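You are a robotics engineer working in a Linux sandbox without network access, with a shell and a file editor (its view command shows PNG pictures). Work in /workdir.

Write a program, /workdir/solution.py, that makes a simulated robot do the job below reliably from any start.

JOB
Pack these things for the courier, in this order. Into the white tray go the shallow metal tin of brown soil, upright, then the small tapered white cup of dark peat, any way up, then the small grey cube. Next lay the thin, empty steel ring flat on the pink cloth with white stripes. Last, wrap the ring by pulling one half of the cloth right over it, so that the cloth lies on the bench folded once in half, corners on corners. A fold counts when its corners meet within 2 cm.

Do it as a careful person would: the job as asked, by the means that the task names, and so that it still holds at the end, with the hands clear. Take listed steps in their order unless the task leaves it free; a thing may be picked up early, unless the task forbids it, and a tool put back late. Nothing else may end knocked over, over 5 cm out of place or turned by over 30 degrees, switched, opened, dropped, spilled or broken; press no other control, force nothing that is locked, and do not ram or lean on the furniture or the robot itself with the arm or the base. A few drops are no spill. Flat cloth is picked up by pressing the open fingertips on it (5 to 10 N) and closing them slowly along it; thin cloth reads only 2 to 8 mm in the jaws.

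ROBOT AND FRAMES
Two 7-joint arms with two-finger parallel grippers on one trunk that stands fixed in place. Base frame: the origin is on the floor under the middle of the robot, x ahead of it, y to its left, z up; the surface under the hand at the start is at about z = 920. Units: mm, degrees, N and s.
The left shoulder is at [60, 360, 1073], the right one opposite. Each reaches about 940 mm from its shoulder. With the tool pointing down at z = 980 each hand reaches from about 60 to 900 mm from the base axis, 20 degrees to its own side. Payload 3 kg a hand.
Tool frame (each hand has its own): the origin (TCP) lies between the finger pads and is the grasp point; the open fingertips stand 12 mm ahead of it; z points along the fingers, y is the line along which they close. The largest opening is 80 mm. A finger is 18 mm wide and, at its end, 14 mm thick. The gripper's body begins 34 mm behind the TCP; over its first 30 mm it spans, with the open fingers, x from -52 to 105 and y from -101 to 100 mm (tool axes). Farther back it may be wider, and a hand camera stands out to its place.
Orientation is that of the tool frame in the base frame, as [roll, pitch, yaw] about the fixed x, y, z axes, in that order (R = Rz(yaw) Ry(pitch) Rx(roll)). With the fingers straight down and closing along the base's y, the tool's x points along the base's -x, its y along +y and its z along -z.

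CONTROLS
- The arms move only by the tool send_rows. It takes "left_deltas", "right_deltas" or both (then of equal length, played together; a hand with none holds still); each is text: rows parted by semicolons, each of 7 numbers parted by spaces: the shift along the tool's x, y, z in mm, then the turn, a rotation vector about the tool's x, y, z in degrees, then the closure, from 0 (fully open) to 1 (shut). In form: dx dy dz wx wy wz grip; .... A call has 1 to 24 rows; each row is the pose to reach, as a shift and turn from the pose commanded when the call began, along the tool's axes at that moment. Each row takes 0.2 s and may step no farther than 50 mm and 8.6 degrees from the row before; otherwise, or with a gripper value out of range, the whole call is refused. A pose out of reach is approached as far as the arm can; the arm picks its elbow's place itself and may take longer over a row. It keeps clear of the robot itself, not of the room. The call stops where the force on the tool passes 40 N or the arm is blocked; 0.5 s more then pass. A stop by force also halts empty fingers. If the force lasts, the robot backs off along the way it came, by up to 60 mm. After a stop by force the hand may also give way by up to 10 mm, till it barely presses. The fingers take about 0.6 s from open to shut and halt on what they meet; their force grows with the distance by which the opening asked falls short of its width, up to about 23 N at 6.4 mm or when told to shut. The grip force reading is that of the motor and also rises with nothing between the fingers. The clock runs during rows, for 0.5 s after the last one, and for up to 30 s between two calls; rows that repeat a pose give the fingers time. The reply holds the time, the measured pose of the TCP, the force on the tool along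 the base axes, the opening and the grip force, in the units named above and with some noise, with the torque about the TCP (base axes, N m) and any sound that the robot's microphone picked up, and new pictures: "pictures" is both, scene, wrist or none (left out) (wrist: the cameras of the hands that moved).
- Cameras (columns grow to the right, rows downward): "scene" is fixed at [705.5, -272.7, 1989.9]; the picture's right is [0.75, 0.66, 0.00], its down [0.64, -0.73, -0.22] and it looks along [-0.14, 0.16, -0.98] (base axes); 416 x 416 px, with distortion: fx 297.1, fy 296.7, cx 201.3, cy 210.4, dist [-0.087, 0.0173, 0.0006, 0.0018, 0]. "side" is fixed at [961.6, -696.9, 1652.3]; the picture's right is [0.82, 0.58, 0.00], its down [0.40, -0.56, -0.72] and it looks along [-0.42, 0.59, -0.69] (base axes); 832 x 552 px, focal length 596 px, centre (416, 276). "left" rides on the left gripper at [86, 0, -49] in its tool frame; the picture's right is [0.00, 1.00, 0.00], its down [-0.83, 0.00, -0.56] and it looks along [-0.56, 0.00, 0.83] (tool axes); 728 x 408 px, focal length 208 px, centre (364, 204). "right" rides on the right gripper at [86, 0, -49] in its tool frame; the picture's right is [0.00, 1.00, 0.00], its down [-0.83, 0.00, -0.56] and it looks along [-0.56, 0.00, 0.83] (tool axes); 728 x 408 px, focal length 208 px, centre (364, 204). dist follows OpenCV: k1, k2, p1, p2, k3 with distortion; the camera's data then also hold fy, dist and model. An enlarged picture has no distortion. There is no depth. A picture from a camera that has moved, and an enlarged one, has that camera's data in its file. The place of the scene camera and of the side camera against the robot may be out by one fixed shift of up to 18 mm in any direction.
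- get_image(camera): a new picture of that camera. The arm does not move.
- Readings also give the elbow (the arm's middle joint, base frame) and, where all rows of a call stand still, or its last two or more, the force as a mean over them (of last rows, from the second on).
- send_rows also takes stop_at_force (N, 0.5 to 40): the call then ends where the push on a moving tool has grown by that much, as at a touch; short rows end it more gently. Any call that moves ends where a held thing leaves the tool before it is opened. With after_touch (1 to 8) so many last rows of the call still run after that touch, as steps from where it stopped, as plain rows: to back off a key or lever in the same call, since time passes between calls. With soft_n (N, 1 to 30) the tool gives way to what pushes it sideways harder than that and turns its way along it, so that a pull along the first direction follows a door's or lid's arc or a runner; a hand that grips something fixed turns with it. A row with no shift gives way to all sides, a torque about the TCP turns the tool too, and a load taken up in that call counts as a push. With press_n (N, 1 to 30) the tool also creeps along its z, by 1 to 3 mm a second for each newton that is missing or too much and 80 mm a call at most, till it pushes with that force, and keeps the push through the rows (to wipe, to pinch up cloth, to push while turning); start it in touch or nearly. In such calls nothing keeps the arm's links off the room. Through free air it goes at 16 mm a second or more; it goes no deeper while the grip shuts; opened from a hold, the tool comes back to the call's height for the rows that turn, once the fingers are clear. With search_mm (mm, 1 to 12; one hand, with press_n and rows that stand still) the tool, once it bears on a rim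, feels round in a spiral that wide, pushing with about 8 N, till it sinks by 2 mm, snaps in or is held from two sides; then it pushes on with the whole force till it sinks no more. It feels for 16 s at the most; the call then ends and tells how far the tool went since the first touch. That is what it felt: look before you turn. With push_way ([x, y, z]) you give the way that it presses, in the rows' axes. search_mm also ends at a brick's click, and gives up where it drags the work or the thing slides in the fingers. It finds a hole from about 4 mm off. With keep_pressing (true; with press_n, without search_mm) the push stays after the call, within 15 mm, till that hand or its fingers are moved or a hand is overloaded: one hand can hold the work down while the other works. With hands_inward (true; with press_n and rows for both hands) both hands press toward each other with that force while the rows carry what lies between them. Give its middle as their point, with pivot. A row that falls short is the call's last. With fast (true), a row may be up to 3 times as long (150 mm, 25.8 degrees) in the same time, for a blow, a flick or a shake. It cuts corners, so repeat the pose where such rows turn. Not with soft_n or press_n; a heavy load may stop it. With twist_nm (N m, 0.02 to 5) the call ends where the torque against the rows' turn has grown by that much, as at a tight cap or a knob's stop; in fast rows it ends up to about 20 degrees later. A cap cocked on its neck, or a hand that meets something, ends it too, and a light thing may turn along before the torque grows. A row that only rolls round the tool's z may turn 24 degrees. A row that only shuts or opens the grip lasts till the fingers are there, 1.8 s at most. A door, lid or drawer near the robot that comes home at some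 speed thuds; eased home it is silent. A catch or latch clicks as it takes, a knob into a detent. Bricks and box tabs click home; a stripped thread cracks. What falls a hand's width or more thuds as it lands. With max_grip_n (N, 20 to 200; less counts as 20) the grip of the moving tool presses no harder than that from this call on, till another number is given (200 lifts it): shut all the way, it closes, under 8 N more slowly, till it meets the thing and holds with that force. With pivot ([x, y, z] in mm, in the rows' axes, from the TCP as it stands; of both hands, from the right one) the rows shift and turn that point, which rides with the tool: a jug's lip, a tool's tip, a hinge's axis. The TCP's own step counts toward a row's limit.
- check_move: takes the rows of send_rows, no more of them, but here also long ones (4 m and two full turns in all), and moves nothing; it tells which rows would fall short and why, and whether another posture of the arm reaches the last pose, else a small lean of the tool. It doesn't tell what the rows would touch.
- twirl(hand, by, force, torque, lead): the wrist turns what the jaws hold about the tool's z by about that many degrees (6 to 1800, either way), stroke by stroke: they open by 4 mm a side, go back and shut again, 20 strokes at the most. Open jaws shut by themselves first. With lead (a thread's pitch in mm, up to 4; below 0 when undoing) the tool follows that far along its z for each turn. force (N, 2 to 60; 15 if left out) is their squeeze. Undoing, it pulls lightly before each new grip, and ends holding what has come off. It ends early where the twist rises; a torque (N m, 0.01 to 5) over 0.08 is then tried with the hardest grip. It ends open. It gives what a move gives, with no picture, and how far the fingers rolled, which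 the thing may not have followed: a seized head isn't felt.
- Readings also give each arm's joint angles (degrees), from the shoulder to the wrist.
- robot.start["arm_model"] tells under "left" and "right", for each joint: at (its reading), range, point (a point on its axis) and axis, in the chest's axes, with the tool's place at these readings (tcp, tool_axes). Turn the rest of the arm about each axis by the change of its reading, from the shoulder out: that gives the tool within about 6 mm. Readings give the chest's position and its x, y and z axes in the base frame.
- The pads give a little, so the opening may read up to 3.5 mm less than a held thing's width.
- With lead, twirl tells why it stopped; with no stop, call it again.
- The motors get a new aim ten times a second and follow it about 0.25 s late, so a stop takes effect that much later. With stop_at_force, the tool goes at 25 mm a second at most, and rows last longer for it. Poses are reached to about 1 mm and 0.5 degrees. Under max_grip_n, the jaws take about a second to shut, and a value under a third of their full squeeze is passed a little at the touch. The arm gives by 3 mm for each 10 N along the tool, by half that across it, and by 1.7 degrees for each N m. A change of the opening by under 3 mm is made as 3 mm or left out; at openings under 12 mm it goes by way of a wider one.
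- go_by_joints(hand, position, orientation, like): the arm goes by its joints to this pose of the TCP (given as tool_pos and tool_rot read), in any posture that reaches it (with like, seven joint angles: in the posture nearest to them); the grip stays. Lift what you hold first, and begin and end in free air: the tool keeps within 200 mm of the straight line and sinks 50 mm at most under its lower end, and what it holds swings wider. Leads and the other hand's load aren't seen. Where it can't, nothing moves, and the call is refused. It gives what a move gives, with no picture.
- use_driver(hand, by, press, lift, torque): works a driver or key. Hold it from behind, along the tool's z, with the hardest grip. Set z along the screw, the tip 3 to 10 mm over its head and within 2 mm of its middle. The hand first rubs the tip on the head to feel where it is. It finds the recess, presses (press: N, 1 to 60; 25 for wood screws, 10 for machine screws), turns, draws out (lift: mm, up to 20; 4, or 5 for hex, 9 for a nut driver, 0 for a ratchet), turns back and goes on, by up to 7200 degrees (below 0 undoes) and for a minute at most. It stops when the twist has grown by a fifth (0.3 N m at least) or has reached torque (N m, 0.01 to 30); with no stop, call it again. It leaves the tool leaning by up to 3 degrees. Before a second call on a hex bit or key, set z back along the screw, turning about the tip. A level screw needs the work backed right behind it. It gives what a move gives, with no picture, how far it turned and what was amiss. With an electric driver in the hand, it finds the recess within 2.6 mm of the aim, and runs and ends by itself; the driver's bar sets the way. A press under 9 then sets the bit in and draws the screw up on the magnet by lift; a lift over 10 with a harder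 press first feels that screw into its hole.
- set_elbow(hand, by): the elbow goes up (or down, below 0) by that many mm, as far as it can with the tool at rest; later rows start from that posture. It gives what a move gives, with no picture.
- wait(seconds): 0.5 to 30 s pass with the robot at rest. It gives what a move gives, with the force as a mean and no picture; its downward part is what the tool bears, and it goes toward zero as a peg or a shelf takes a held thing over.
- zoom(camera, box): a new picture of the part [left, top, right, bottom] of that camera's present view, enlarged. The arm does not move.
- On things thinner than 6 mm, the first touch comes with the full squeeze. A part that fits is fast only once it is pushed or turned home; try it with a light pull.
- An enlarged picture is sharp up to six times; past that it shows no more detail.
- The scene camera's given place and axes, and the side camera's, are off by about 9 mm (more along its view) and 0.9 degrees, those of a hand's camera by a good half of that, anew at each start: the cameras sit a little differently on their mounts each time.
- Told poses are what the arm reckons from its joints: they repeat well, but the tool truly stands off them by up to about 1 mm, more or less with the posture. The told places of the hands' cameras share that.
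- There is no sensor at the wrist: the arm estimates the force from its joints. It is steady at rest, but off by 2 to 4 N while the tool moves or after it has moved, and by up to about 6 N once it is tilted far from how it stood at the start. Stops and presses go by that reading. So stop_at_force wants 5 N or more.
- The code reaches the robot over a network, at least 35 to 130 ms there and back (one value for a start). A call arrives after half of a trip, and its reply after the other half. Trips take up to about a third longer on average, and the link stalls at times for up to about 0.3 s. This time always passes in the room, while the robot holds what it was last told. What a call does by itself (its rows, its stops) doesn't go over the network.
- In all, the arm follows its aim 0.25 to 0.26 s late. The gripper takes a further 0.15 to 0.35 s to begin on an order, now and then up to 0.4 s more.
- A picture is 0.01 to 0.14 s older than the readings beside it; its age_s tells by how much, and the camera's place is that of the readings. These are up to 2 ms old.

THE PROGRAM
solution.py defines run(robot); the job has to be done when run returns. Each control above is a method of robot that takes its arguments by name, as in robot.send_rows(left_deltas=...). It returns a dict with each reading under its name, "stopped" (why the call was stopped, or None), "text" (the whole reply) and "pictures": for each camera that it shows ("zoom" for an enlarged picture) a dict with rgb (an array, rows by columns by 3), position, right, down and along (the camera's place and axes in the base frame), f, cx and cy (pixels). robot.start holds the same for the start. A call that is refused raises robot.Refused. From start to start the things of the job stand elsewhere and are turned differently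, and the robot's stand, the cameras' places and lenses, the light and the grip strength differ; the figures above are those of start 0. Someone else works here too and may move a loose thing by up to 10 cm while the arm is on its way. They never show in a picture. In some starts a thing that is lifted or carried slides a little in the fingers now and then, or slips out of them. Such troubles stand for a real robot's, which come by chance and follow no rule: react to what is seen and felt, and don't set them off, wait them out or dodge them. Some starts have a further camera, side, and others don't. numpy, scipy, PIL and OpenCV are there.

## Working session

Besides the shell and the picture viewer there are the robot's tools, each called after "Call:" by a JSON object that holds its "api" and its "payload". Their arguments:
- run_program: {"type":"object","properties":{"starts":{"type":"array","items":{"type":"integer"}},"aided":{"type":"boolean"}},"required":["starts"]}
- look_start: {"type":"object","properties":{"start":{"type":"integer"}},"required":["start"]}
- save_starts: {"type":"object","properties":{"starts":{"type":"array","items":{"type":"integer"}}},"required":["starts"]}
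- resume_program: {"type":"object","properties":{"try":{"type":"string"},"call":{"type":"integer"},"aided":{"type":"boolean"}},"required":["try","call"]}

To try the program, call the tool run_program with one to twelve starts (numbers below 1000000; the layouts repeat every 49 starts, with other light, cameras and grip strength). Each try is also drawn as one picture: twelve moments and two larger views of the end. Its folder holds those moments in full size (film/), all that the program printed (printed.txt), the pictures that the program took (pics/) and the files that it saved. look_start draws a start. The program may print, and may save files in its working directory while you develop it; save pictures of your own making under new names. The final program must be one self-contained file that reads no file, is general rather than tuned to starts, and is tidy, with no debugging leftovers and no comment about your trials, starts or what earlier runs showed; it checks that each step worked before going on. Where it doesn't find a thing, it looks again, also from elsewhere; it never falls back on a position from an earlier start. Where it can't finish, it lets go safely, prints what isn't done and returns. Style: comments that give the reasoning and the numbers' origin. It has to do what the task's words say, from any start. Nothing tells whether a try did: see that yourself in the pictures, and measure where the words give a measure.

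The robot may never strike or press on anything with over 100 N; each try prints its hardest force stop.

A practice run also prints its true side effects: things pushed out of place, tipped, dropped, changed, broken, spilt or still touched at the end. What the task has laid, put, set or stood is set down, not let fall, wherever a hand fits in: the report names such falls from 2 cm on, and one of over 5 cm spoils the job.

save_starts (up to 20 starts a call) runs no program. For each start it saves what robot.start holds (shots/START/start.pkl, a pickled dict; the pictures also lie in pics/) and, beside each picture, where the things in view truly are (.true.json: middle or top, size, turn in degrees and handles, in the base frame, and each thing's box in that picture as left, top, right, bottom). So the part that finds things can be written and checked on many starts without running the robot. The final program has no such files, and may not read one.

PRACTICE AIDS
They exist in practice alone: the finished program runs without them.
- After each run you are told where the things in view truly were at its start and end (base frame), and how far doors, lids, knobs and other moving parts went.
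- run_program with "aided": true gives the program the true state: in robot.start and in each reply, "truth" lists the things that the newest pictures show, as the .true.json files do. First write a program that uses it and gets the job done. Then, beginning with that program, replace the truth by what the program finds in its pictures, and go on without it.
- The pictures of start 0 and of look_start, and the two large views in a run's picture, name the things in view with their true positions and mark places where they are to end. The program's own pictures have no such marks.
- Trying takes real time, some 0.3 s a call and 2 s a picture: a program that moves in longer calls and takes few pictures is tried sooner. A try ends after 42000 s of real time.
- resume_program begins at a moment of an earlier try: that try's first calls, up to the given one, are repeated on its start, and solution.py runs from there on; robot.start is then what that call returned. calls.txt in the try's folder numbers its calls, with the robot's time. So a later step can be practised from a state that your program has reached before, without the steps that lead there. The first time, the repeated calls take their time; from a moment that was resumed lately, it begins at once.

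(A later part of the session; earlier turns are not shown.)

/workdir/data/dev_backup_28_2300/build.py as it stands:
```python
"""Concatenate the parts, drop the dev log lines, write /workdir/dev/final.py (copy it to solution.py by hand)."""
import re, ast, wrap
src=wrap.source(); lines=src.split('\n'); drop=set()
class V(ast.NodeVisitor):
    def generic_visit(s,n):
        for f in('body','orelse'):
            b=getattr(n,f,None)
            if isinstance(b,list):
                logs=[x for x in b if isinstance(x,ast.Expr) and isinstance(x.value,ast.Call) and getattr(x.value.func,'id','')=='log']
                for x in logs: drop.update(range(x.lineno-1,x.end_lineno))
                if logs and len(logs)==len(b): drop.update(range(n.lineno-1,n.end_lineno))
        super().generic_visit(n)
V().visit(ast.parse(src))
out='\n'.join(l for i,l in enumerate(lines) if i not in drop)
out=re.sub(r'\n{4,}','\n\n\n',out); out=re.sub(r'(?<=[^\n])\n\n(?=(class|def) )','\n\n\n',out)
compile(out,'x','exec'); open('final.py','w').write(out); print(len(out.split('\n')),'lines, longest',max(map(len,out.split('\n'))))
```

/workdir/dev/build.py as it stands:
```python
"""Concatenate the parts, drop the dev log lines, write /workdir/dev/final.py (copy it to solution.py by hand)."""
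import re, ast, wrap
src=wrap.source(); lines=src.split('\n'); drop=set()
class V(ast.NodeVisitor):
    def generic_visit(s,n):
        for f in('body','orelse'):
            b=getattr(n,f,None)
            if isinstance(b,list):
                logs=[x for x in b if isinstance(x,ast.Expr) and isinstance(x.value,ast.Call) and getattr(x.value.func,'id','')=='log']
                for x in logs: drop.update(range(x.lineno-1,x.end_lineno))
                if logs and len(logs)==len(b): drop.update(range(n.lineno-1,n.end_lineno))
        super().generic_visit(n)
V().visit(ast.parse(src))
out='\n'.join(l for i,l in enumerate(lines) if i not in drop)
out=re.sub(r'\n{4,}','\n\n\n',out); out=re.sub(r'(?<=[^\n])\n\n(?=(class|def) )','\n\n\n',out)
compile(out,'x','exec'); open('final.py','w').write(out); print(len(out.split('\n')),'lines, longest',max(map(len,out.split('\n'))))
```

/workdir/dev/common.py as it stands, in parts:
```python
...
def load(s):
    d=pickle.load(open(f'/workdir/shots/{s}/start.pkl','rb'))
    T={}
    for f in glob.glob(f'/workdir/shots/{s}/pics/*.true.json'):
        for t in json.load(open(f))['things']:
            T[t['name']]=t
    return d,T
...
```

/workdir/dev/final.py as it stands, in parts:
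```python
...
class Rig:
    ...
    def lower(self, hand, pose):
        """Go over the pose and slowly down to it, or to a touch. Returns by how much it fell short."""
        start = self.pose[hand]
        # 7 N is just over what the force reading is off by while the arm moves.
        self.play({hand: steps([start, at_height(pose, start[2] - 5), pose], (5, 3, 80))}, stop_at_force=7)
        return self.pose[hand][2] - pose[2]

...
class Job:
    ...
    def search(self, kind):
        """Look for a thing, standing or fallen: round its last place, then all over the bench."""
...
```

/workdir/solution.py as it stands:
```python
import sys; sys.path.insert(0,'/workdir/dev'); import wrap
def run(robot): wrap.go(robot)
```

Call:
{"api": "run_program", "payload": {"starts": [539,543,550,551,555,574,577,588,592,599,600,623], "aided": true}}

```text
start 539: the program ran to its end; ended at 158 s after 103 calls; force stops 0; side effects: none; picture: runs/034_start539/film.png
truly, at the start (base frame, mm): wet soil tin middle [763.0, 356.0, 934.0], turned -86.0 degrees; sample tray middle [783.0, 69.0, 935.0], turned 133.0 degrees; peat crucible middle [462.0, 81.0, 940.0], turned 16.0 degrees; test mortar cube middle [701.0, 192.0, 945.0], turned 165.0 degrees; specimen ring middle [659.0, -436.0, 930.0], turned -85.0 degrees; dish cloth middle [523.0, -129.0, 921.0], its own corners [[525.0, 93.0, 921.0], [310.0, -119.0, 921.0], [519.0, -340.0, 921.0], [734.0, -127.0, 921.0]], 100% lying open; island right side top [636.0, -141.0, 920.0], turned -135.0 degrees
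truly, at the end (base frame, mm): wet soil tin middle [748.0, 53.0, 938.0], turned 5.0 degrees; sample tray middle [783.0, 69.0, 935.0], turned 133.0 degrees; peat crucible middle [788.0, 108.0, 944.0], turned 90.0 degrees; test mortar cube middle [824.0, 42.0, 949.0], turned 134.0 degrees; specimen ring middle [501.0, -149.0, 931.0], turned -83.0 degrees; dish cloth middle [480.0, -171.0, 925.0], its own corners [[323.0, -114.0, 931.0], [320.0, -111.0, 921.0], [529.0, -331.0, 921.0], [524.0, -318.0, 928.0]], 52% lying open; island right side top [636.0, -141.0, 920.0], turned -135.0 degrees; rubber bung middle [920.0, -15.0, 934.0], turned -135.0 degrees
ok Done: finding the things.
 Done: the tin into the tray.
 Done: the cup into the tray.
 Done: the cube into the tray.
 Done: the ring onto the cloth.
 Done: the fold over the ring.
 Done: the last look at the tray.

start 543: the program ran to its end; ended at 161 s after 104 calls; force stops 0; side effects: none; picture: runs/034_start543/film.png
truly, at the start (base frame, mm): wet soil tin middle [771.0, 296.0, 934.0], turned -168.0 degrees; sample tray middle [779.0, 22.0, 935.0], turned -137.0 degrees; peat crucible middle [655.0, -62.0, 940.0], turned 126.0 degrees; test mortar cube middle [653.0, 192.0, 945.0], turned -163.0 degrees; specimen ring middle [618.0, -486.0, 930.0], turned 2.0 degrees; dish cloth middle [523.0, -199.0, 921.0], its own corners [[525.0, 23.0, 921.0], [310.0, -190.0, 921.0], [519.0, -410.0, 921.0], [734.0, -198.0, 921.0]], 100% lying open; island right side top [636.0, -212.0, 920.0], turned -135.0 degrees; rubber stamp middle [820.0, -495.0, 959.0], turned -45.0 degrees
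truly, at the end (base frame, mm): wet soil tin middle [750.0, 43.0, 938.0], turned -168.0 degrees; sample tray middle [779.0, 22.0, 935.0], turned -137.0 degrees; peat crucible middle [752.0, -26.0, 944.0], turned 157.0 degrees; test mortar cube middle [819.0, 29.0, 949.0], turned 1.0 degrees; specimen ring middle [499.0, -219.0, 931.0], turned 3.0 degrees; dish cloth middle [479.0, -243.0, 925.0], its own corners [[319.0, -189.0, 922.0], [319.0, -182.0, 921.0], [530.0, -401.0, 921.0], [522.0, -393.0, 926.0]], 51% lying open; island right side top [636.0, -212.0, 920.0], turned -135.0 degrees; rubber bung middle [936.0, -101.0, 934.0], turned -135.0 degrees
truly, parts that move: core cabinet left drawer slides from 0 (shut) to 360 (open) mm: 0 at the start, 0 to 0 on the way, 0 at the end; core cabinet right drawer slides from 0 (shut) to 360 (open) mm: 0 at the start, 0 to 0 on the way, 0 at the end
ok Done: finding the things.
 Done: the tin into the tray.
 Done: the cup into the tray.
 Done: the cube into the tray.
 Done: the ring onto the cloth.
 Done: the fold over the ring.
 Done: the last look at the tray.

start 550: the program ran to its end; ended at 181 s after 120 calls; force stops 0; side effects: none; picture: runs/034_start550/film.png
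truly, at the start (base frame, mm): wet soil tin middle [756.0, 366.0, 934.0], turned 118.0 degrees; sample tray middle [817.0, 63.0, 935.0], turned 135.0 degrees; peat crucible middle [583.0, 92.0, 940.0], turned -159.0 degrees; test mortar cube middle [713.0, 268.0, 945.0], turned 0.0 degrees; specimen ring middle [836.0, -190.0, 930.0], turned -169.0 degrees; dish cloth middle [523.0, -129.0, 921.0], its own corners [[525.0, 93.0, 921.0], [310.0, -119.0, 921.0], [519.0, -340.0, 921.0], [734.0, -127.0, 921.0]], 100% lying open; island right side top [636.0, -141.0, 920.0], turned -135.0 degrees
truly, at the end (base frame, mm): wet soil tin middle [784.0, 50.0, 938.0], turned -139.0 degrees; sample tray middle [817.0, 63.0, 935.0], turned 135.0 degrees; peat crucible middle [820.0, 104.0, 944.0], turned 96.0 degrees; test mortar cube middle [855.0, 45.0, 949.0], turned -17.0 degrees; specimen ring middle [498.0, -148.0, 931.0], turned -160.0 degrees; dish cloth middle [477.0, -173.0, 925.0], its own corners [[318.0, -115.0, 926.0], [318.0, -111.0, 921.0], [526.0, -332.0, 921.0], [519.0, -323.0, 926.0]], 51% lying open; island right side top [636.0, -141.0, 920.0], turned -135.0 degrees; rubber bung middle [938.0, -33.0, 934.0], turned -135.0 degrees
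truly, parts that move: core cabinet left drawer slides from 0 (shut) to 360 (open) mm: 0 at the start, 0 to 0 on the way, 0 at the end
ok Done: finding the things.
 Done: the tin into the tray.
 Done: the cup into the tray.
 Trying again: a move was cut short (stopped in row 6 (left hand): the held thing left the tool; the commanded pose is now the measured one).
 Done: the cube into the tray.
 Done: the ring onto the cloth.
 Done: the fold over the ring.
 Done: the last look at the tray.

start 551: the program ran to its end; ended at 139 s after 103 calls; force stops 0; side effects: none; picture: runs/034_start551/film.png
truly, at the start (base frame, mm): wet soil tin middle [581.0, 191.0, 934.0], turned 154.0 degrees; sample tray middle [760.0, 75.0, 935.0], turned 135.0 degrees; peat crucible middle [496.0, 105.0, 940.0], turned 100.0 degrees; test mortar cube middle [662.0, 325.0, 945.0], turned -38.0 degrees; specimen ring middle [545.0, -333.0, 930.0], turned -16.0 degrees; dish cloth middle [452.0, -129.0, 921.0], its own corners [[455.0, 94.0, 921.0], [239.0, -119.0, 921.0], [448.0, -339.0, 921.0], [664.0, -127.0, 921.0]], 100% lying open; island right side top [566.0, -141.0, 920.0], turned -135.0 degrees; rubber stamp middle [750.0, -424.0, 959.0], turned -45.0 degrees
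truly, at the end (base frame, mm): wet soil tin middle [732.0, 52.0, 938.0], turned -160.0 degrees; sample tray middle [760.0, 75.0, 935.0], turned 135.0 degrees; peat crucible middle [763.0, 112.0, 944.0], turned 175.0 degrees; test mortar cube middle [800.0, 49.0, 949.0], turned -38.0 degrees; specimen ring middle [432.0, -147.0, 931.0], turned -16.0 degrees; dish cloth middle [411.0, -171.0, 925.0], its own corners [[252.0, -118.0, 928.0], [249.0, -113.0, 921.0], [459.0, -332.0, 921.0], [458.0, -318.0, 929.0]], 52% lying open; island right side top [566.0, -141.0, 920.0], turned -135.0 degrees; rubber bung middle [851.0, -16.0, 934.0], turned -135.0 degrees
ok Done: finding the things.
 Done: the tin into the tray.
 Done: the cup into the tray.
 Done: the cube into the tray.
 Done: the ring onto the cloth.
 Done: the fold over the ring.
 Done: the last look at the tray.

start 555: the program ran to its end; ended at 152 s after 103 calls; force stops 0; side effects: none; picture: runs/034_start555/film.png
truly, at the start (base frame, mm): wet soil tin middle [704.0, 205.0, 934.0], turned 40.0 degrees; sample tray middle [715.0, 12.0, 935.0], turned -47.0 degrees; peat crucible middle [579.0, 120.0, 940.0], turned 12.0 degrees; test mortar cube middle [705.0, 374.0, 945.0], turned -64.0 degrees; specimen ring middle [677.0, -226.0, 930.0], turned -21.0 degrees; dish cloth middle [452.0, -129.0, 921.0], its own corners [[455.0, 94.0, 921.0], [239.0, -119.0, 921.0], [448.0, -339.0, 921.0], [664.0, -127.0, 921.0]], 100% lying open; island right side top [566.0, -141.0, 920.0], turned -135.0 degrees; rubber stamp middle [750.0, -424.0, 959.0], turned -45.0 degrees
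truly, at the end (base frame, mm): wet soil tin middle [684.0, -8.0, 938.0], turned 40.0 degrees; sample tray middle [715.0, 12.0, 935.0], turned -47.0 degrees; peat crucible middle [719.0, 52.0, 944.0], turned 73.0 degrees; test mortar cube middle [763.0, -11.0, 949.0], turned -32.0 degrees; specimen ring middle [428.0, -100.0, 931.0], turned -21.0 degrees; dish cloth middle [404.0, -77.0, 925.0], its own corners [[465.0, 85.0, 921.0], [248.0, -126.0, 921.0], [248.0, -122.0, 930.0], [462.0, 78.0, 924.0]], 51% lying open; island right side top [566.0, -141.0, 920.0], turned -135.0 degrees; rubber bung middle [872.0, -37.0, 934.0], turned -135.0 degrees
truly, parts that move: core cabinet left drawer slides from 0 (shut) to 360 (open) mm: 0 at the start, 0 to 0 on the way, 0 at the end; core cabinet right drawer slides from 0 (shut) to 360 (open) mm: 0 at the start, 0 to 0 on the way, 0 at the end
ok Done: finding the things.
 Done: the tin into the tray.
 Done: the cup into the tray.
 Done: the cube into the tray.
 Done: the ring onto the cloth.
 Done: the fold over the ring.
 Done: the last look at the tray.

start 574: the program ran to its end; ended at 167 s after 121 calls; force stops 0; side effects: none; picture: runs/034_start574/film.png
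truly, at the start (base frame, mm): wet soil tin middle [624.0, 248.0, 934.0], turned 125.0 degrees; sample tray middle [731.0, 112.0, 935.0], turned -143.0 degrees; peat crucible middle [561.0, 178.0, 940.0], turned 179.0 degrees; test mortar cube middle [724.0, 321.0, 945.0], turned 85.0 degrees; specimen ring middle [713.0, -243.0, 930.0], turned -10.0 degrees; dish cloth middle [523.0, -58.0, 921.0], its own corners [[525.0, 164.0, 921.0], [310.0, -48.0, 921.0], [519.0, -269.0, 921.0], [734.0, -56.0, 921.0]], 100% lying open; island right side top [636.0, -71.0, 920.0], turned -135.0 degrees; rubber stamp middle [820.0, -353.0, 959.0], turned -45.0 degrees
truly, at the end (base frame, mm): wet soil tin middle [728.0, 158.0, 938.0], turned 83.0 degrees; sample tray middle [731.0, 112.0, 935.0], turned -143.0 degrees; peat crucible middle [697.0, 83.0, 944.0], turned -120.0 degrees; test mortar cube middle [774.0, 95.0, 949.0], turned 40.0 degrees; specimen ring middle [501.0, -29.0, 931.0], turned -12.0 degrees; dish cloth middle [476.0, -8.0, 925.0], its own corners [[536.0, 155.0, 921.0], [318.0, -56.0, 921.0], [319.0, -51.0, 929.0], [536.0, 146.0, 924.0]], 50% lying open; island right side top [636.0, -71.0, 920.0], turned -135.0 degrees; rubber bung middle [887.0, 52.0, 934.0], turned -135.0 degrees
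truly, parts that move: core cabinet left drawer slides from 0 (shut) to 360 (open) mm: 0 at the start, 0 to 0 on the way, 0 at the end; core cabinet right drawer slides from 0 (shut) to 360 (open) mm: 0 at the start, 0 to 0 on the way, 0 at the end
ok Done: finding the things.
 Trying again: a move was cut short (stopped in row 8 (left hand): the held thing left the tool; the commanded pose is now the measured one).
 Done: the tin into the tray.
 Done: the cup into the tray.
 Done: the cube into the tray.
 Trying again: a move was cut short (stopped in row 5 (right hand): the held thing left the tool; the commanded pose is now the measured one).
 Done: the ring onto the cloth.
 Done: the fold over the ring.
 Done: the last look at the tray.

start 577: the program ran to its end; ended at 156 s after 106 calls; force stops 0; side effects: none; picture: runs/034_start577/film.png
truly, at the start (base frame, mm): wet soil tin middle [527.0, 152.0, 934.0], turned -54.0 degrees; sample tray middle [779.0, 41.0, 935.0], turned -135.0 degrees; peat crucible middle [684.0, 166.0, 940.0], turned 95.0 degrees; test mortar cube middle [668.0, 278.0, 945.0], turned 4.0 degrees; specimen ring middle [621.0, -339.0, 930.0], turned 99.0 degrees; dish cloth middle [523.0, -129.0, 921.0], its own corners [[525.0, 94.0, 921.0], [310.0, -119.0, 921.0], [519.0, -339.0, 921.0], [734.0, -127.0, 921.0]], 100% lying open; island right side top [636.0, -141.0, 920.0], turned -135.0 degrees; rubber stamp middle [820.0, -424.0, 959.0], turned -45.0 degrees; index card middle [891.0, -551.0, 921.0], turned -45.0 degrees
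truly, at the end (base frame, mm): wet soil tin middle [748.0, 55.0, 938.0], turned -69.0 degrees; sample tray middle [779.0, 41.0, 935.0], turned -135.0 degrees; peat crucible middle [784.0, 0.0, 944.0], turned -69.0 degrees; test mortar cube middle [814.0, 73.0, 949.0], turned -146.0 degrees; specimen ring middle [498.0, -149.0, 931.0], turned 99.0 degrees; dish cloth middle [476.0, -173.0, 925.0], its own corners [[316.0, -113.0, 926.0], [318.0, -108.0, 921.0], [524.0, -332.0, 921.0], [518.0, -324.0, 932.0]], 50% lying open; island right side top [636.0, -141.0, 920.0], turned -135.0 degrees; rubber bung middle [935.0, -30.0, 934.0], turned -135.0 degrees
truly, parts that move: core cabinet left drawer slides from 0 (shut) to 360 (open) mm: 0 at the start, 0 to 0 on the way, 0 at the end; core cabinet right drawer slides from 0 (shut) to 360 (open) mm: 0 at the start, 0 to 0 on the way, 0 at the end
ok Done: finding the things.
 Done: the tin into the tray.
 Done: the cup into the tray.
 Done: the cube into the tray.
 Done: the ring onto the cloth.
 Done: the fold over the ring.
 Done: the last look at the tray.

start 588: the program ran to its end; ended at 152 s after 103 calls; force stops 0; side effects: none; picture: runs/034_start588/film.png
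truly, at the start (base frame, mm): wet soil tin middle [763.0, 356.0, 934.0], turned -86.0 degrees; sample tray middle [783.0, 69.0, 935.0], turned 133.0 degrees; peat crucible middle [462.0, 81.0, 940.0], turned 16.0 degrees; test mortar cube middle [701.0, 192.0, 945.0], turned 165.0 degrees; specimen ring middle [659.0, -436.0, 930.0], turned -85.0 degrees; dish cloth middle [523.0, -129.0, 921.0], its own corners [[525.0, 93.0, 921.0], [310.0, -119.0, 921.0], [519.0, -340.0, 921.0], [734.0, -127.0, 921.0]], 100% lying open; island right side top [636.0, -141.0, 920.0], turned -135.0 degrees
truly, at the end (base frame, mm): wet soil tin middle [746.0, 51.0, 938.0], turned 5.0 degrees; sample tray middle [783.0, 69.0, 935.0], turned 133.0 degrees; peat crucible middle [788.0, 107.0, 944.0], turned 90.0 degrees; test mortar cube middle [825.0, 38.0, 949.0], turned 135.0 degrees; specimen ring middle [499.0, -149.0, 931.0], turned -84.0 degrees; dish cloth middle [479.0, -172.0, 925.0], its own corners [[320.0, -115.0, 928.0], [319.0, -111.0, 921.0], [527.0, -332.0, 921.0], [521.0, -322.0, 926.0]], 52% lying open; island right side top [636.0, -141.0, 920.0], turned -135.0 degrees; rubber bung middle [920.0, -15.0, 934.0], turned -135.0 degrees
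ok Done: finding the things.
 Done: the tin into the tray.
 Done: the cup into the tray.
 Done: the cube into the tray.
 Done: the ring onto the cloth.
 Done: the fold over the ring.
 Done: the last look at the tray.

start 592: the program ran to its end; ended at 161 s after 104 calls; force stops 0; side effects: none; picture: runs/034_start592/film.png
truly, at the start (base frame, mm): wet soil tin middle [771.0, 296.0, 934.0], turned -168.0 degrees; sample tray middle [779.0, 22.0, 935.0], turned -137.0 degrees; peat crucible middle [655.0, -62.0, 940.0], turned 126.0 degrees; test mortar cube middle [653.0, 192.0, 945.0], turned -163.0 degrees; specimen ring middle [618.0, -486.0, 930.0], turned 2.0 degrees; dish cloth middle [523.0, -199.0, 921.0], its own corners [[525.0, 23.0, 921.0], [310.0, -190.0, 921.0], [519.0, -410.0, 921.0], [734.0, -198.0, 921.0]], 100% lying open; island right side top [636.0, -212.0, 920.0], turned -135.0 degrees
truly, at the end (base frame, mm): wet soil tin middle [752.0, 45.0, 938.0], turned -168.0 degrees; sample tray middle [779.0, 22.0, 935.0], turned -137.0 degrees; peat crucible middle [751.0, -25.0, 944.0], turned 141.0 degrees; test mortar cube middle [815.0, 30.0, 949.0], turned -13.0 degrees; specimen ring middle [498.0, -218.0, 931.0], turned 7.0 degrees; dish cloth middle [480.0, -243.0, 925.0], its own corners [[321.0, -186.0, 928.0], [319.0, -182.0, 921.0], [529.0, -402.0, 921.0], [525.0, -391.0, 928.0]], 52% lying open; island right side top [636.0, -212.0, 920.0], turned -135.0 degrees; rubber bung middle [936.0, -101.0, 934.0], turned -135.0 degrees
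truly, parts that move: core cabinet left drawer slides from 0 (shut) to 360 (open) mm: 0 at the start, 0 to 0 on the way, 0 at the end; core cabinet right drawer slides from 0 (shut) to 360 (open) mm: 0 at the start, 0 to 0 on the way, 0 at the end
ok Done: finding the things.
 Done: the tin into the tray.
 Done: the cup into the tray.
 Done: the cube into the tray.
 Done: the ring onto the cloth.
 Done: the fold over the ring.
 Done: the last look at the tray.

start 599: the program ran to its end; ended at 185 s after 122 calls; force stops 0; side effects: test mortar tipped; picture: runs/034_start599/film.png
truly, at the start (base frame, mm): wet soil tin middle [756.0, 366.0, 934.0], turned 118.0 degrees; sample tray middle [817.0, 63.0, 935.0], turned 135.0 degrees; peat crucible middle [583.0, 92.0, 940.0], turned -159.0 degrees; test mortar cube middle [713.0, 268.0, 945.0], turned 0.0 degrees; specimen ring middle [836.0, -189.0, 930.0], turned -169.0 degrees; dish cloth middle [523.0, -129.0, 921.0], its own corners [[525.0, 94.0, 921.0], [310.0, -119.0, 921.0], [519.0, -339.0, 921.0], [734.0, -127.0, 921.0]], 100% lying open; island right side top [636.0, -141.0, 920.0], turned -135.0 degrees; rubber stamp middle [820.0, -424.0, 959.0], turned -45.0 degrees
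truly, at the end (base frame, mm): wet soil tin middle [782.0, 45.0, 938.0], turned -137.0 degrees; sample tray middle [817.0, 63.0, 935.0], turned 135.0 degrees; peat crucible middle [825.0, 103.0, 944.0], turned 80.0 degrees; test mortar cube middle [849.0, 35.0, 949.0], turned -49.0 degrees; specimen ring middle [499.0, -148.0, 931.0], turned -167.0 degrees; dish cloth middle [479.0, -173.0, 925.0], its own corners [[319.0, -118.0, 930.0], [319.0, -113.0, 921.0], [531.0, -331.0, 921.0], [525.0, -322.0, 925.0]], 51% lying open; island right side top [636.0, -141.0, 920.0], turned -135.0 degrees; rubber bung middle [938.0, -33.0, 934.0], turned -135.0 degrees
truly, parts that move: core cabinet left drawer slides from 0 (shut) to 360 (open) mm: 0 at the start, 0 to 0 on the way, 0 at the end; core cabinet right drawer slides from 0 (shut) to 360 (open) mm: 0 at the start, 0 to 0 on the way, 0 at the end
ok Done: finding the things.
 Done: the tin into the tray.
 Done: the cup into the tray.
 Trying again: a move was cut short (stopped in row 10 (left hand): the held thing left the tool; the commanded pose is now the measured one).
 Done: the cube into the tray.
 Done: the ring onto the cloth.
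 Done: the fold over the ring.
 Done: the last look at the tray.

start 600: the program ran to its end; ended at 149 s after 103 calls; force stops 0; side effects: none; picture: runs/034_start600/film.png
truly, at the start (base frame, mm): wet soil tin middle [581.0, 191.0, 934.0], turned 154.0 degrees; sample tray middle [760.0, 75.0, 935.0], turned 135.0 degrees; peat crucible middle [496.0, 105.0, 940.0], turned 100.0 degrees; test mortar cube middle [662.0, 325.0, 945.0], turned -38.0 degrees; specimen ring middle [545.0, -333.0, 930.0], turned -16.0 degrees; dish cloth middle [452.0, -129.0, 921.0], its own corners [[455.0, 94.0, 921.0], [239.0, -119.0, 921.0], [448.0, -339.0, 921.0], [664.0, -127.0, 921.0]], 100% lying open; island right side top [566.0, -141.0, 920.0], turned -135.0 degrees; rubber bung middle [851.0, -16.0, 934.0], turned -135.0 degrees; rubber stamp middle [750.0, -424.0, 959.0], turned -45.0 degrees
truly, at the end (base frame, mm): wet soil tin middle [732.0, 52.0, 938.0], turned -160.0 degrees; sample tray middle [760.0, 75.0, 935.0], turned 135.0 degrees; peat crucible middle [762.0, 113.0, 944.0], turned 176.0 degrees; test mortar cube middle [802.0, 49.0, 949.0], turned -38.0 degrees; specimen ring middle [429.0, -147.0, 931.0], turned -17.0 degrees; dish cloth middle [410.0, -172.0, 925.0], its own corners [[251.0, -116.0, 930.0], [249.0, -112.0, 921.0], [459.0, -331.0, 921.0], [456.0, -320.0, 925.0]], 52% lying open; island right side top [566.0, -141.0, 920.0], turned -135.0 degrees; rubber bung middle [851.0, -16.0, 934.0], turned -135.0 degrees
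truly, parts that move: core cabinet left drawer slides from 0 (shut) to 360 (open) mm: 0 at the start, 0 to 0 on the way, 0 at the end; core cabinet right drawer slides from 0 (shut) to 360 (open) mm: 0 at the start, 0 to 0 on the way, 0 at the end
ok Done: finding the things.
 Done: the tin into the tray.
 Done: the cup into the tray.
 Done: the cube into the tray.
 Done: the ring onto the cloth.
 Done: the fold over the ring.
 Done: the last look at the tray.

start 623: the program ran to its end; ended at 148 s after 103 calls; force stops 0; side effects: none; picture: runs/034_start623/film.png
truly, at the start (base frame, mm): wet soil tin middle [624.0, 248.0, 934.0], turned 125.0 degrees; sample tray middle [731.0, 112.0, 935.0], turned -143.0 degrees; peat crucible middle [561.0, 178.0, 940.0], turned 179.0 degrees; test mortar cube middle [724.0, 321.0, 945.0], turned 85.0 degrees; specimen ring middle [713.0, -243.0, 930.0], turned -10.0 degrees; dish cloth middle [523.0, -58.0, 921.0], its own corners [[525.0, 164.0, 921.0], [310.0, -48.0, 921.0], [519.0, -269.0, 921.0], [734.0, -56.0, 921.0]], 100% lying open; island right side top [636.0, -71.0, 920.0], turned -135.0 degrees; rubber stamp middle [820.0, -353.0, 959.0], turned -45.0 degrees
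truly, at the end (base frame, mm): wet soil tin middle [742.0, 78.0, 938.0], turned 65.0 degrees; sample tray middle [731.0, 112.0, 935.0], turned -143.0 degrees; peat crucible middle [686.0, 129.0, 944.0], turned 149.0 degrees; test mortar cube middle [762.0, 148.0, 949.0], turned 130.0 degrees; specimen ring middle [499.0, -29.0, 931.0], turned -11.0 degrees; dish cloth middle [473.0, -8.0, 925.0], its own corners [[532.0, 156.0, 921.0], [317.0, -58.0, 921.0], [317.0, -53.0, 929.0], [531.0, 146.0, 925.0]], 51% lying open; island right side top [636.0, -71.0, 920.0], turned -135.0 degrees; rubber bung middle [887.0, 52.0, 934.0], turned -135.0 degrees
truly, parts that move: core cabinet left drawer slides from 0 (shut) to 360 (open) mm: 0 at the start, 0 to 0 on the way, 0 at the end; core cabinet right drawer slides from 0 (shut) to 360 (open) mm: 0 at the start, 0 to 0 on the way, 0 at the end
ok Done: finding the things.
 Done: the tin into the tray.
 Done: the cup into the tray.
 Done: the cube into the tray.
 Done: the ring onto the cloth.
 Done: the fold over the ring.
 Done: the last look at the tray.
```

```bash
cd /workdir/dev; python rep.py 034; python t_stat.py 033 034 | grep -E '^(225|135)'
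```

```text
== 539 (layout 0) done 7 calls 101 ['wall 1147.92 cpu 38.06']
    insets {'left': (18.234823166440997), 'right': (16.9647969048799)}
      over 4.27 outline [-0.1  1.1]
      over 0.96 outline [ 0.3 -0.9]
    checks failed 0
    TRUE MISS [(([ 3., -3., 10.]), (10.9)), (([  5., -13.,  -7.]), (15.6))]
== 543 (layout 4) done 7 calls 102 ['wall 1133.41 cpu 31.15']
    insets {'left': (17.181626367134186), 'right': (15.875060384909368)}
      over 1.04 outline [ 0.3 -3.5]
      over -0.50 outline [0.3 0.1]
    checks failed 0
    TRUE MISS [(([ 0., -7.,  1.]), (7.1)), (([ 8., -8., -5.]), (12.4))]
== 550 (layout 11) done 7 calls 118 ['wall 1245.18 cpu 40.71']
    Trying again: a move was cut short (stopped in row 6 (left hand): the held thing left the tool; the commanded pose is now the measured one).
    insets {'left': (18.62894078880131), 'right': (15.469121402919555)}
      over 4.27 outline [ 0.2 -3.1]
      over -2.23 outline [-0.2  1. ]
    checks failed 0
    TRUE MISS [(([ 0., -4.,  5.]), (6.4)), (([ 7., -9., -5.]), (12.4))]
== 551 (layout 12) done 7 calls 101 ['wall 1020.46 cpu 28.65']
    insets {'left': (18.43830343926485), 'right': (17.884291730884442)}
      over 2.84 outline [-2.1  0.1]
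      over 0.91 outline [-1.2  0.2]
    checks failed 0
    TRUE MISS [(([ 3., -5.,  7.]), (9.1)), (([  1., -14.,  -8.]), (16.2))]
== 555 (layout 16) done 7 calls 101 ['wall 1157.86 cpu 38.20']
    insets {'left': (15.39817499710197), 'right': (15.918595964320303)}
      over -3.59 outline [-1.8 -2.2]
      over 1.73 outline [-0.   6.1]
    checks failed 0
    TRUE MISS [(([ 3.,  7., -3.]), (8.2)), (([ 0., -4., -9.]), (9.8))]
== 574 (layout 35) done 7 calls 119 ['wall 1219.26 cpu 41.39']
    Trying again: a move was cut short (stopped in row 8 (left hand): the held thing left the tool; the commanded pose is now the measured one).
    Trying again: a move was cut short (stopped in row 5 (right hand): the held thing left the tool; the commanded pose is now the measured one).
    insets {'left': (17.22542938961033), 'right': (16.564447087783417)}
      over -4.04 outline [-0.8 -1.2]
      over -0.51 outline [-13.8  12.8]
    checks failed 0
    TRUE MISS [(([ 0.,  9., -3.]), (9.5)), (([-1., -5., -8.]), (9.5))]
== 577 (layout 38) done 7 calls 104 ['wall 1154.29 cpu 33.62']
    insets {'left': (18.747968354157287), 'right': (18.25323883716535)}
      over 6.64 outline [-4.2 -5.4]
      over 3.07 outline [-0.9  0.4]
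    checks failed 0
    TRUE MISS [(([-2., -5.,  5.]), (7.3)), (([  6.,  -8., -11.]), (14.9))]
== 588 (layout 0) done 7 calls 101 ['wall 1135.00 cpu 34.32']
    insets {'left': (18.157648988689143), 'right': (16.85534990461526)}
      over 2.60 outline [ 0.8 -2.1]
      over 0.83 outline [-0.6 -0.7]
    checks failed 0
    TRUE MISS [(([ 1., -4.,  7.]), (8.1)), (([  6., -10.,  -5.]), (12.7))]
== 592 (layout 4) done 7 calls 102 ['wall 1126.75 cpu 33.80']
    insets {'left': (17.31667475123801), 'right': (17.3342685925859)}
      over 1.80 outline [ 0.9 -1.3]
      over 4.68 outline [-1.6 -1.7]
    checks failed 0
    TRUE MISS [(([ 2., -4.,  7.]), (8.3)), (([  4., -11.,  -7.]), (13.6))]
== 599 (layout 11) done 7 calls 120 ['wall 1219.58 cpu 43.64']
    Trying again: a move was cut short (stopped in row 10 (left hand): the held thing left the tool; the commanded pose is now the measured one).
    insets {'left': (18.25731776681013), 'right': (17.600327228718154)}
      over 0.75 outline [ 0.3 -4.9]
      over -0.44 outline [ 0.4 -0.7]
    checks failed 0
    TRUE MISS [(([ 0., -5.,  9.]), (10.3)), (([ 6., -9., -4.]), (11.5))]
== 600 (layout 12) done 7 calls 101 ['wall 1039.72 cpu 33.29']
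    insets {'left': (18.043703552321446), 'right': (17.683913468965663)}
      over -0.14 outline [-0.   0.5]
      over 1.27 outline [-1.2 -0.8]
    checks failed 0
    TRUE MISS [(([ 2., -4.,  9.]), (10.0)), (([  3., -11.,  -4.]), (12.1))]
== 623 (layout 35) done 7 calls 101 ['wall 1113.55 cpu 41.70']
    insets {'left': (16.62334422092616), 'right': (15.224083759649762)}
      over -10.54 outline [-0.8 -2.2]
      over 1.72 outline [-1.   5.9]
    checks failed 0
    TRUE MISS [(([ 1., 10., -4.]), (10.8)), (([ 0., -5., -8.]), (9.4))]
135 033_506 L along   -3 in   7 z   3 =  8.2 | R along    1 in   4 z  12 = 12.5 ring 107 -2
135 034_555 L along   -3 in   7 z   3 =  8.2 | R along    3 in   3 z   9 =  9.8 ring 107 -4
135 034_574 L along   -6 in   6 z   3 =  9.5 | R along    3 in   4 z   8 =  9.5 ring 108 -1
135 034_623 L along   -6 in   8 z   4 = 10.8 | R along    4 in   4 z   8 =  9.4 ring 108 -2
225 033_490 L along    3 in   1 z  12 = 12.4 | R along    5 in  14 z   4 = 15.3 ring 104 -1
225 033_494 L along    6 in   4 z   5 =  8.8 | R along    0 in   8 z   5 =  9.8 ring 104 -0
225 033_501 L along    1 in   7 z   7 = 10.0 | R along  -14 in   6 z   8 = 17.2 ring 108 1
225 033_502 L along    1 in   4 z   6 =  7.5 | R along   -4 in  10 z   4 = 11.5 ring 105 1
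225 034_539 L along   -0 in   4 z  10 = 10.9 | R along   -5 in  13 z   7 = 15.6 ring 105 -0
225 034_543 L along    5 in   5 z   1 =  7.1 | R along    0 in  11 z   5 = 12.4 ring 104 1
225 034_550 L along    3 in   3 z   5 =  6.4 | R along   -1 in  11 z   5 = 12.4 ring 106 1
225 034_551 L along    1 in   6 z   7 =  9.1 | R along   -9 in  11 z   8 = 16.2 ring 109 1
225 034_577 L along    5 in   2 z   5 =  7.3 | R along   -1 in  10 z  11 = 14.9 ring 105 0
225 034_588 L along    2 in   4 z   7 =  8.1 | R along   -2 in  11 z   5 = 12.7 ring 105 1
225 034_592 L along    1 in   4 z   7 =  8.3 | R along   -5 in  11 z   7 = 13.6 ring 105 2
225 034_599 L along    3 in   4 z   9 = 10.3 | R along   -2 in  11 z   4 = 11.5 ring 105 1
225 034_600 L along    1 in   4 z   9 = 10.0 | R along   -5 in  10 z   4 = 12.1 ring 106 2
135 4 [-4.7  7.   3.2  9.2  2.5  3.5  9.2 10.3] [1.7 0.5 0.4 1.1 1.  0.5 1.6 1.3]
225 13 [ 2.6  4.   6.9  8.9 -3.4 10.6  5.9 13.5] [1.8 1.4 2.6 1.7 4.4 1.8 2.1 2.1]
```

```bash
cd /workdir/runs/034_start599; grep -n -B22 -A32 'Trying again' log.txt | cut -c1-220
```

```text
71-    #41 t69.1 rows 6 l [ 822.4  103.8 1014.4] F[-1.  0.  0.] w56.1 g0 
72-  update tray [816.3  62.1] 134.84 0.64 [-0.1 -0.1]
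73-  update tin [781.5  44.5] 0.00 0.60 [0.  0.3]
74-  update cube [712.4 267.7] 89.46 0.75 [ 0.5 -0.7]
75-  update cup [823.8 102.2] 0.00 0.81 [ 1.3 -0.7]
76-Done: the cup into the tray.
77-approach cube left [ 712.4  267.7  955.  -180.5   30.    66. ] [ 847.8   24.4  959.  -210.5   30.    60. ]
78-    #44 check every row is in reach
79-    #45 t75.4 rows 7 l [ 712.3  267.3 1015. ] F[-0. -3.  1.] w66.0 g0 
80-    #46 check every row is in reach
81-  update tray [816.9  61.8] 134.84 0.66 [ 0.6 -0.3]
82-  update cube [711.9 268.2] 89.46 0.76 [-0.5  0.5]
83-  update cup [824.4 103. ] 0.00 0.72 [-0.  1.]
84-    #49 t80.1 rows 13 l [712.1 268.  955.2] F[-0. -2.  2.] w66.0 g0 
85-    #50 t81.8 rows 1 l [712.1 268.  955. ] F[ 1. -2.  3.] w50.1 g28 
86-width 50.10
87-    #51 t83.5 rows 6 l [ 711.7  268.  1000. ] F[ 0.  1. -0.] w50.1 g27 
88-      TRUTH test mortar cube [712. 267. 990.] yaw 0.0 tilt 0
89-put [ 848.3   24.1  959.  -210.5   30.    60. ]
90-    #52 check every row is in reach
91-    #53 t86.8 rows 20 l [ 729.5   76.1 1015.2] F[-1. -2.  1.] w25.8 g0 stopped in row 10 (left hand): the held thing left the tool; the comma
92-      TRUTH test mortar cube [667. 134. 945.] yaw -67.0 tilt 90
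93:Trying again: a move was cut short (stopped in row 10 (left hand): the held thing left the tool; the commanded pose is now the measured one).
94-    #54 t87.5 rows 1 l [ 729.5   76.2 1014.8] F[-1. -1.  1.] w0.0 g21 
95-    #55 t88.5 rows 2 l [ 729.5   76.  1025.4] F[-1. -2.  1.] w0.0 g21 
96-    #56 t89.8 rows 1 l [ 729.4   75.9 1025.5] F[-2. -1.  0.] w66.3 g0 
97-    #57 t90.6 rows 1 l [ 729.4   75.9 1025.5] F[-2. -1.  1.] w66.3 g0 
98-    #58 check every row is in reach
99-    #59 t93.9 rows 13 l [ 764.8  223.4 1050.5] F[-1. -2. -0.] w80.1 g0 
100-    #60 t97.0 rows 13 l [ 612.5  126.1 1151.2] F[-0.  2. -0.] w80.1 g0 
101-  update tray [817.5  61.9] 134.84 0.67 [0.6 0.1]
102-  update tin [782.5  44.3] 0.00 0.64 [-0.1 -0.1]
103-  update cup [826.2 102.6] 0.00 0.69 [ 1.3 -0.5]
104-  search cube False 0 [667.9 132.5] 77.79 0.68
105-approach cube left [ 667.9  132.5  955.  -192.2   30.    66. ] [ 849.2   36.1  959.  -207.2   30.    60. ]
106-    #63 check every row is in reach
107-    #64 t108.2 rows 24 l [ 668.5  133.2 1013.7] F[-0. -1.  2.] w66.9 g0 
108-    #65 check every row is in reach
109-  update tray [816.8  61.9] 134.84 0.62 [-0.7  0. ]
110-  update tin [781.2  44.9] 0.00 0.70 [-0.6  0.6]
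111-  update cube [665.5 133.6] 77.79 0.73 [-2.4  1. ]
112-  update cup [825.4 103. ] 0.00 0.77 [-0.1  0.4]
113-    #68 t112.9 rows 13 l [664.9 133.1 954.7] F[-2. -1.  1.] w66.9 g0 
114-    #69 t114.6 rows 1 l [664.8 133.4 954.6] F[-2. -1.  1.] w50.1 g28 
115-width 50.10
116-    #70 t116.3 rows 6 l [666.1 133.9 999.8] F[-1. -2. -2.] w50.1 g28 
117-      TRUTH test mortar cube [667. 133. 990.] yaw 74.0 tilt 90
118-put [ 848.5   36.1  959.  -207.2   30.    60. ]
119-    #71 check every row is in reach
120-    #72 t120.8 rows 16 l [ 848.1   35.3 1001. ] F[-1. -2. -1.] w50.1 g28 
121-      TRUTH test mortar cube [849.  34. 992.] yaw 105.0 tilt 90
122-  update tray [824.9  57.2] 45.31 0.31 [ 8.2 -4.7]
123-    still there
124-  update tin [781.2  44.9] 0.00 0.00 [0. 0.]
125-  update ring [ 835.1 -189.2] 0.00 0.84 [1.6 2.7]
```

```bash
cd /workdir/runs; for f in */log.txt; do if grep -q 'left the tool' $f; then python3 - $f <<'E'
import sys,re
L=open(sys.argv[1]).read().split('\n')
inj='fault' in ''.join(L).lower() or 'INJECT' in ''.join(L)
for i,l in enumerate(L):
    if l.startswith('    #') and 'left the tool' in l or (l.startswith('    #') and 'the held thing' in l):
        ap=[x for x in L[:i] if x.startswith('approach')]
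        prev=[x for x in L[:i] if x.startswith('    #') and 'rows' in x][-1]
        tr=[x.strip() for x in L[i+1:i+8] if 'TRUTH' in x]
        print(sys.argv[1][:-8],'INJ' if inj else '',ap[-1][9:62] if ap else '')
        print('     ',prev.strip()[:52],'->',l.strip()[:48],re.search(r'row \d+',l).group(0),tr[:1])
E
fi; done 2>&1 | cut -c1-210
```

```text
015_start246  
      #4 t6.7 rows 5 l [655.6   8.7 933.9] F[-2.  2.  7.]  -> #5 t8.9 rows 9 l [655.6   8.2 934.3] F[-1.  0.   row 7 ['TRUTH dish cloth [ 370.   38.  921.  367. -265.  921.  655. -270.  921.  657.   23.  928.]'
016_start148  
      #4 t6.8 rows 5 l [640.2  -5.6 934.2] F[-2.  0.  7.]  -> #5 t10.5 rows 9 l [640.6  -6.1 934.3] F[-0. -1.  row 7 ['TRUTH dish cloth [ 368.   36.  921.  366. -266.  921.  659. -255.  924.  652.   27.  921.]'
017_start1  
      #4 t7.0 rows 5 l [646.7 -16.3 933.6] F[0. 2. 8.] w27 -> #5 t15.1 rows 9 l [646.5 -16.6 934. ] F[-1.  1.  row 7 ['TRUTH dish cloth [ 368.   37.  921.  366. -265.  921.  664. -265.  921.  664.   24.  921.]'
018_start246  tin left [386.9 201.7 939.  -80.    0.   76. ] [567.3
      #17 t24.4 rows 6 l [387.3 203.7 984.3] F[-1.  0. -1. -> #19 t26.8 rows 10 l [511.2 192.8 983.5] F[-1. -0 row 6 ['TRUTH wet soil tin [515. 204. 938.] yaw 33.0 tilt 0']
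018_start246  cube left [421.8 288.7 955.  -90.5  20.   66. ] [609.
      #50 t65.4 rows 1 l [422.5 290.9 955. ] F[ 2. -1. -2. -> #51 t66.8 rows 6 l [ 423.4  291.1 1000.2] F[ 1.  row 6 []
018_start83  ring left [733.   20.3 936.    0.    0.   80. ] [ 442
      #69 t100.8 rows 1 l [729.8  19.5 936.4] F[2. 0. 0.]  -> #70 t102.3 rows 6 l [729.3  17.6 980.7] F[ 2. -1 row 6 ['TRUTH specimen ring [732.  15. 930.] yaw 84.0 tilt 0']
020_start101  ring right [ 710.2 -221.5  936.    10.     0.    80. 
      #71 t94.3 rows 10 r [ 549.8 -168.6  982.4] F[-1.  1. -> #74 t95.0 rows 11 r [ 549.9 -168.7  982.4] F[-1. row 1 []
020_start11  tin left [753.5 369.1 939.  -60.  -20.   76. ] [780.4
      #17 t25.1 rows 6 l [752.7 369.7 984. ] F[ 1. -0. -0. -> #19 t28.1 rows 13 l [ 695.8  294.1 1019. ] F[ 1. row 7 ['TRUTH wet soil tin [719. 325. 934.] yaw 132.0 tilt 0']
023_start6 INJ ring right [813.   -4.4 938.5 200.   20.   80. ] [ 46
      #34 t42.9 rows 5 l [644.   -2.  933.7] F[-2. -1.  8. -> #35 t47.2 rows 9 l [643.5  -1.9 934.1] F[ 0. -1. row 7 ['TRUTH specimen ring [ 475. -117.  931.] yaw 179.0 tilt 0']
025_start14  cube left [471.4 342.  955.   90.    0.   66. ] [629.
      #50 t80.2 rows 1 l [470.8 340.4 955.4] F[-1.  0.  1. -> #51 t81.7 rows 6 l [470.9 341.6 999.5] F[ 1. -0. row 6 []
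025_start18  tin left [387.2 260.  939.  -40.    0.   76. ] [588.3
      #17 t25.8 rows 6 l [389.8 260.5 984.1] F[ 1. -0. -1. -> #19 t28.9 rows 10 l [587.8 215.9 984.3] F[-0.  1 row 10 ['TRUTH wet soil tin [507. 228. 951.] yaw -83.0 tilt 85']
025_start20  ring right [870.  -92.7 939.1 170.   30.   80. ] [ 51
      #85 t123.2 rows 5 l [693.   -2.1 933.8] F[-2.  2.  8 -> #86 t131.3 rows 9 l [692.9  -2.5 934.1] F[-1.  0 row 7 ['TRUTH specimen ring [ 523. -119.  931.] yaw -154.0 tilt 0']
025_start29  ring right [ 861.9 -219.9  938.5  140.    20.    80. 
      #75 t106.9 rows 6 r [ 861.5 -218.8  982.9] F[ 1.  0. -> #77 t108.7 rows 15 r [ 775.3 -218.4  984. ] F[2. row 5 ['TRUTH specimen ring [ 817. -221.  930.] yaw -152.0 tilt 0']
025_start31  ring right [ 825.3 -206.8  937.5  120.    10.    80. 
      #69 t100.8 rows 6 r [ 826.2 -205.1  982.4] F[ 0. -2. -> #71 t103.5 rows 15 r [ 637.3 -151.1  982.9] F[1. row 10 ['TRUTH specimen ring [ 704. -173.  931.] yaw -131.0 tilt 0']
025_start8  ring left [762.3  41.5 936.  -20.    0.   80. ] [515.
      #85 t117.8 rows 5 l [694.4  47.3 933.4] F[-0.  1.  8 -> #86 t121.5 rows 9 l [694.3  46.7 933.7] F[-1. -0 row 7 ['TRUTH specimen ring [525. -68. 931.] yaw -121.0 tilt 0']
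026_start18  tin left [387.2 260.  939.  -40.    0.   76. ] [588.3
      #17 t25.8 rows 6 l [389.8 260.5 984.1] F[ 1. -0. -1. -> #19 t28.9 rows 10 l [587.8 215.9 984.3] F[-0.  1 row 10 ['TRUTH wet soil tin [507. 228. 951.] yaw -83.0 tilt 85']
026_start18  ring right [ 808.1 -177.9  936.    10.     0.    80. 
      #128 t201.2 rows 1 r [ 809.2 -176.8  935.7] F[ 2. -0 -> #129 t202.8 rows 6 r [ 808.9 -176.1  980.4] F[ 2 row 6 ['TRUTH specimen ring [ 813. -173.  930.] yaw -19.0 tilt 0']
027_start66 INJ tin right [ 504.1 -108.1  939.    30.   -15.    76. ]
      #476 t695.0 rows 6 r [ 504.6 -107.9  984.2] F[ 2.  1 -> #478 t697.3 rows 12 r [517.   -2.6 983.8] F[ 2.  row 5 ['TRUTH wet soil tin [509. -38. 935.] yaw 111.0 tilt 0']
029_start26 INJ tin left [489.1 199.6 939.   40.    0.   76. ] [660.7
      #33 t53.5 rows 6 l [487.2 199.8 984.2] F[-1.  0. -1. -> #35 t56.1 rows 9 l [554.4 194.3 988.1] F[-2.  0. row 5 ['TRUTH wet soil tin [556. 193. 950.] yaw -59.0 tilt 90']
033_start490  tin left [759.9 358.3 939.1 -40.  -30.   76. ] [742.9
      #16 t24.9 rows 1 l [759.6 357.7 939.4] F[ 0.  1. -1. -> #17 t26.6 rows 6 l [760.3 358.5 984.7] F[-0.  1. row 6 ['TRUTH wet soil tin [767. 361. 934.] yaw -122.0 tilt 0']
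033_start499  ring right [872.4 -75.  939.1 190.   30.   80. ] [ 51
      #99 t140.1 rows 5 l [688.7  -7.2 934.5] F[1. 1. 6.]  -> #100 t144.6 rows 9 l [689.4  -7.2 934.7] F[-0.   row 7 ['TRUTH specimen ring [ 527. -125.  931.] yaw 36.0 tilt 0']
034_start550  cube left [712.  268.3 955.    1.3 -20.   66. ] [847.
      #51 t85.5 rows 1 l [710.6 268.5 954.7] F[-2.  0. -2. -> #52 t86.9 rows 6 l [ 711.3  268.6 1000.2] F[ 0.  row 6 []
034_start574  tin left [623.  247.9 939.   10.    0.   76. ] [742.5
      #17 t26.4 rows 6 l [624.3 248.8 984.1] F[ 1.  2. -0. -> #19 t29.3 rows 12 l [730.1 160.8 984.2] F[-0.  1 row 8 ['TRUTH wet soil tin [728. 158. 938.] yaw 83.0 tilt 0']
034_start574  ring right [ 710.6 -243.2  936.    10.     0.    80. 
      #69 t99.3 rows 6 r [ 711.9 -243.5  981.2] F[-2.  1.  -> #71 t101.1 rows 14 r [ 628.7 -158.5  980.7] F[-0 row 5 ['TRUTH specimen ring [ 680. -208.  930.] yaw -11.0 tilt 0']
034_start592  ring right [ 617.2 -486.5  936.   -10.     0.    80. 
      #86 t138.5 rows 5 l [532.5 -13.8 933.8] F[0. 3. 6.]  -> #87 t142.2 rows 9 l [532.4 -15.1 933.8] F[-1.  0 row 7 ['TRUTH specimen ring [ 500. -217.  931.] yaw 6.0 tilt 0']
034_start599  cube left [ 712.4  267.7  955.  -180.5   30.    66. ]
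      #51 t83.5 rows 6 l [ 711.7  268.  1000. ] F[ 0.  1.  -> #53 t86.8 rows 20 l [ 729.5   76.1 1015.2] F[-1. row 10 ['TRUTH test mortar cube [667. 134. 945.] yaw -67.0 tilt 90']
```

```bash
cd /workdir/dev; cat > t_cube.py <<'E'
import pickle,numpy as np,cv2
C=pickle.load(open('/workdir/data/runs/034_599.pkl','rb'))
out=[]
for n,c in enumerate(C):
    for k,p in c[2].get('pictures',{}).items():
        if k in('left',) and 44<n<80:
            t=[t for t in c[2].get('truth',[]) if t['name']=='test mortar cube']
            if not t: continue
            X=np.array(t[0]['centre'])-p['position']; q=np.array([p['right'],p['down'],p['along']])@X
            u,v=p['f']*q[:2]/q[2]+[p['cx'],p['cy']]; r=p['f']*55/q[2]
            im=cv2.getRectSubPix(p['rgb'],(int(2*r),int(2*r)),(float(u),float(v)))
            im=cv2.resize(im,(330,330),interpolation=cv2.INTER_CUBIC); cv2.putText(im,'%d tilt %s'%(n,t[0].get('tilt')),(5,20),0,.7,(255,255,0),2); out.append(im)
cv2.imwrite('/workdir/view/cube599.png',np.hstack(out)[...,::-1]); print(len(out))
E
python t_cube.py
```

```text
5
```

View /workdir/view/cube599.png

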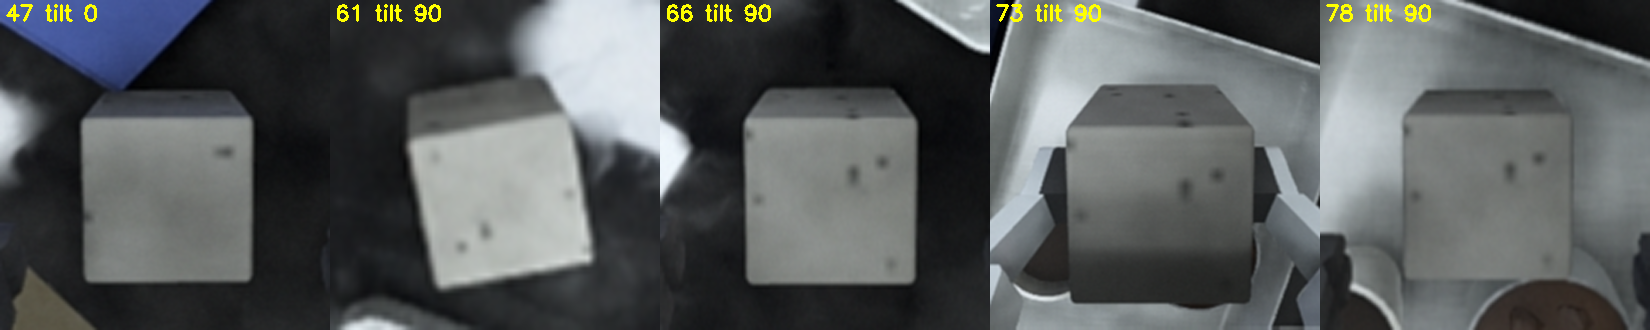

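```bash
cd /workdir/dev; cp ../solution.py ../data/wrapper_solution.py; python build.py; cp final.py ../solution.py; cp final.py ../data/fallback035.py
```

```text
1799 lines, longest 120
```

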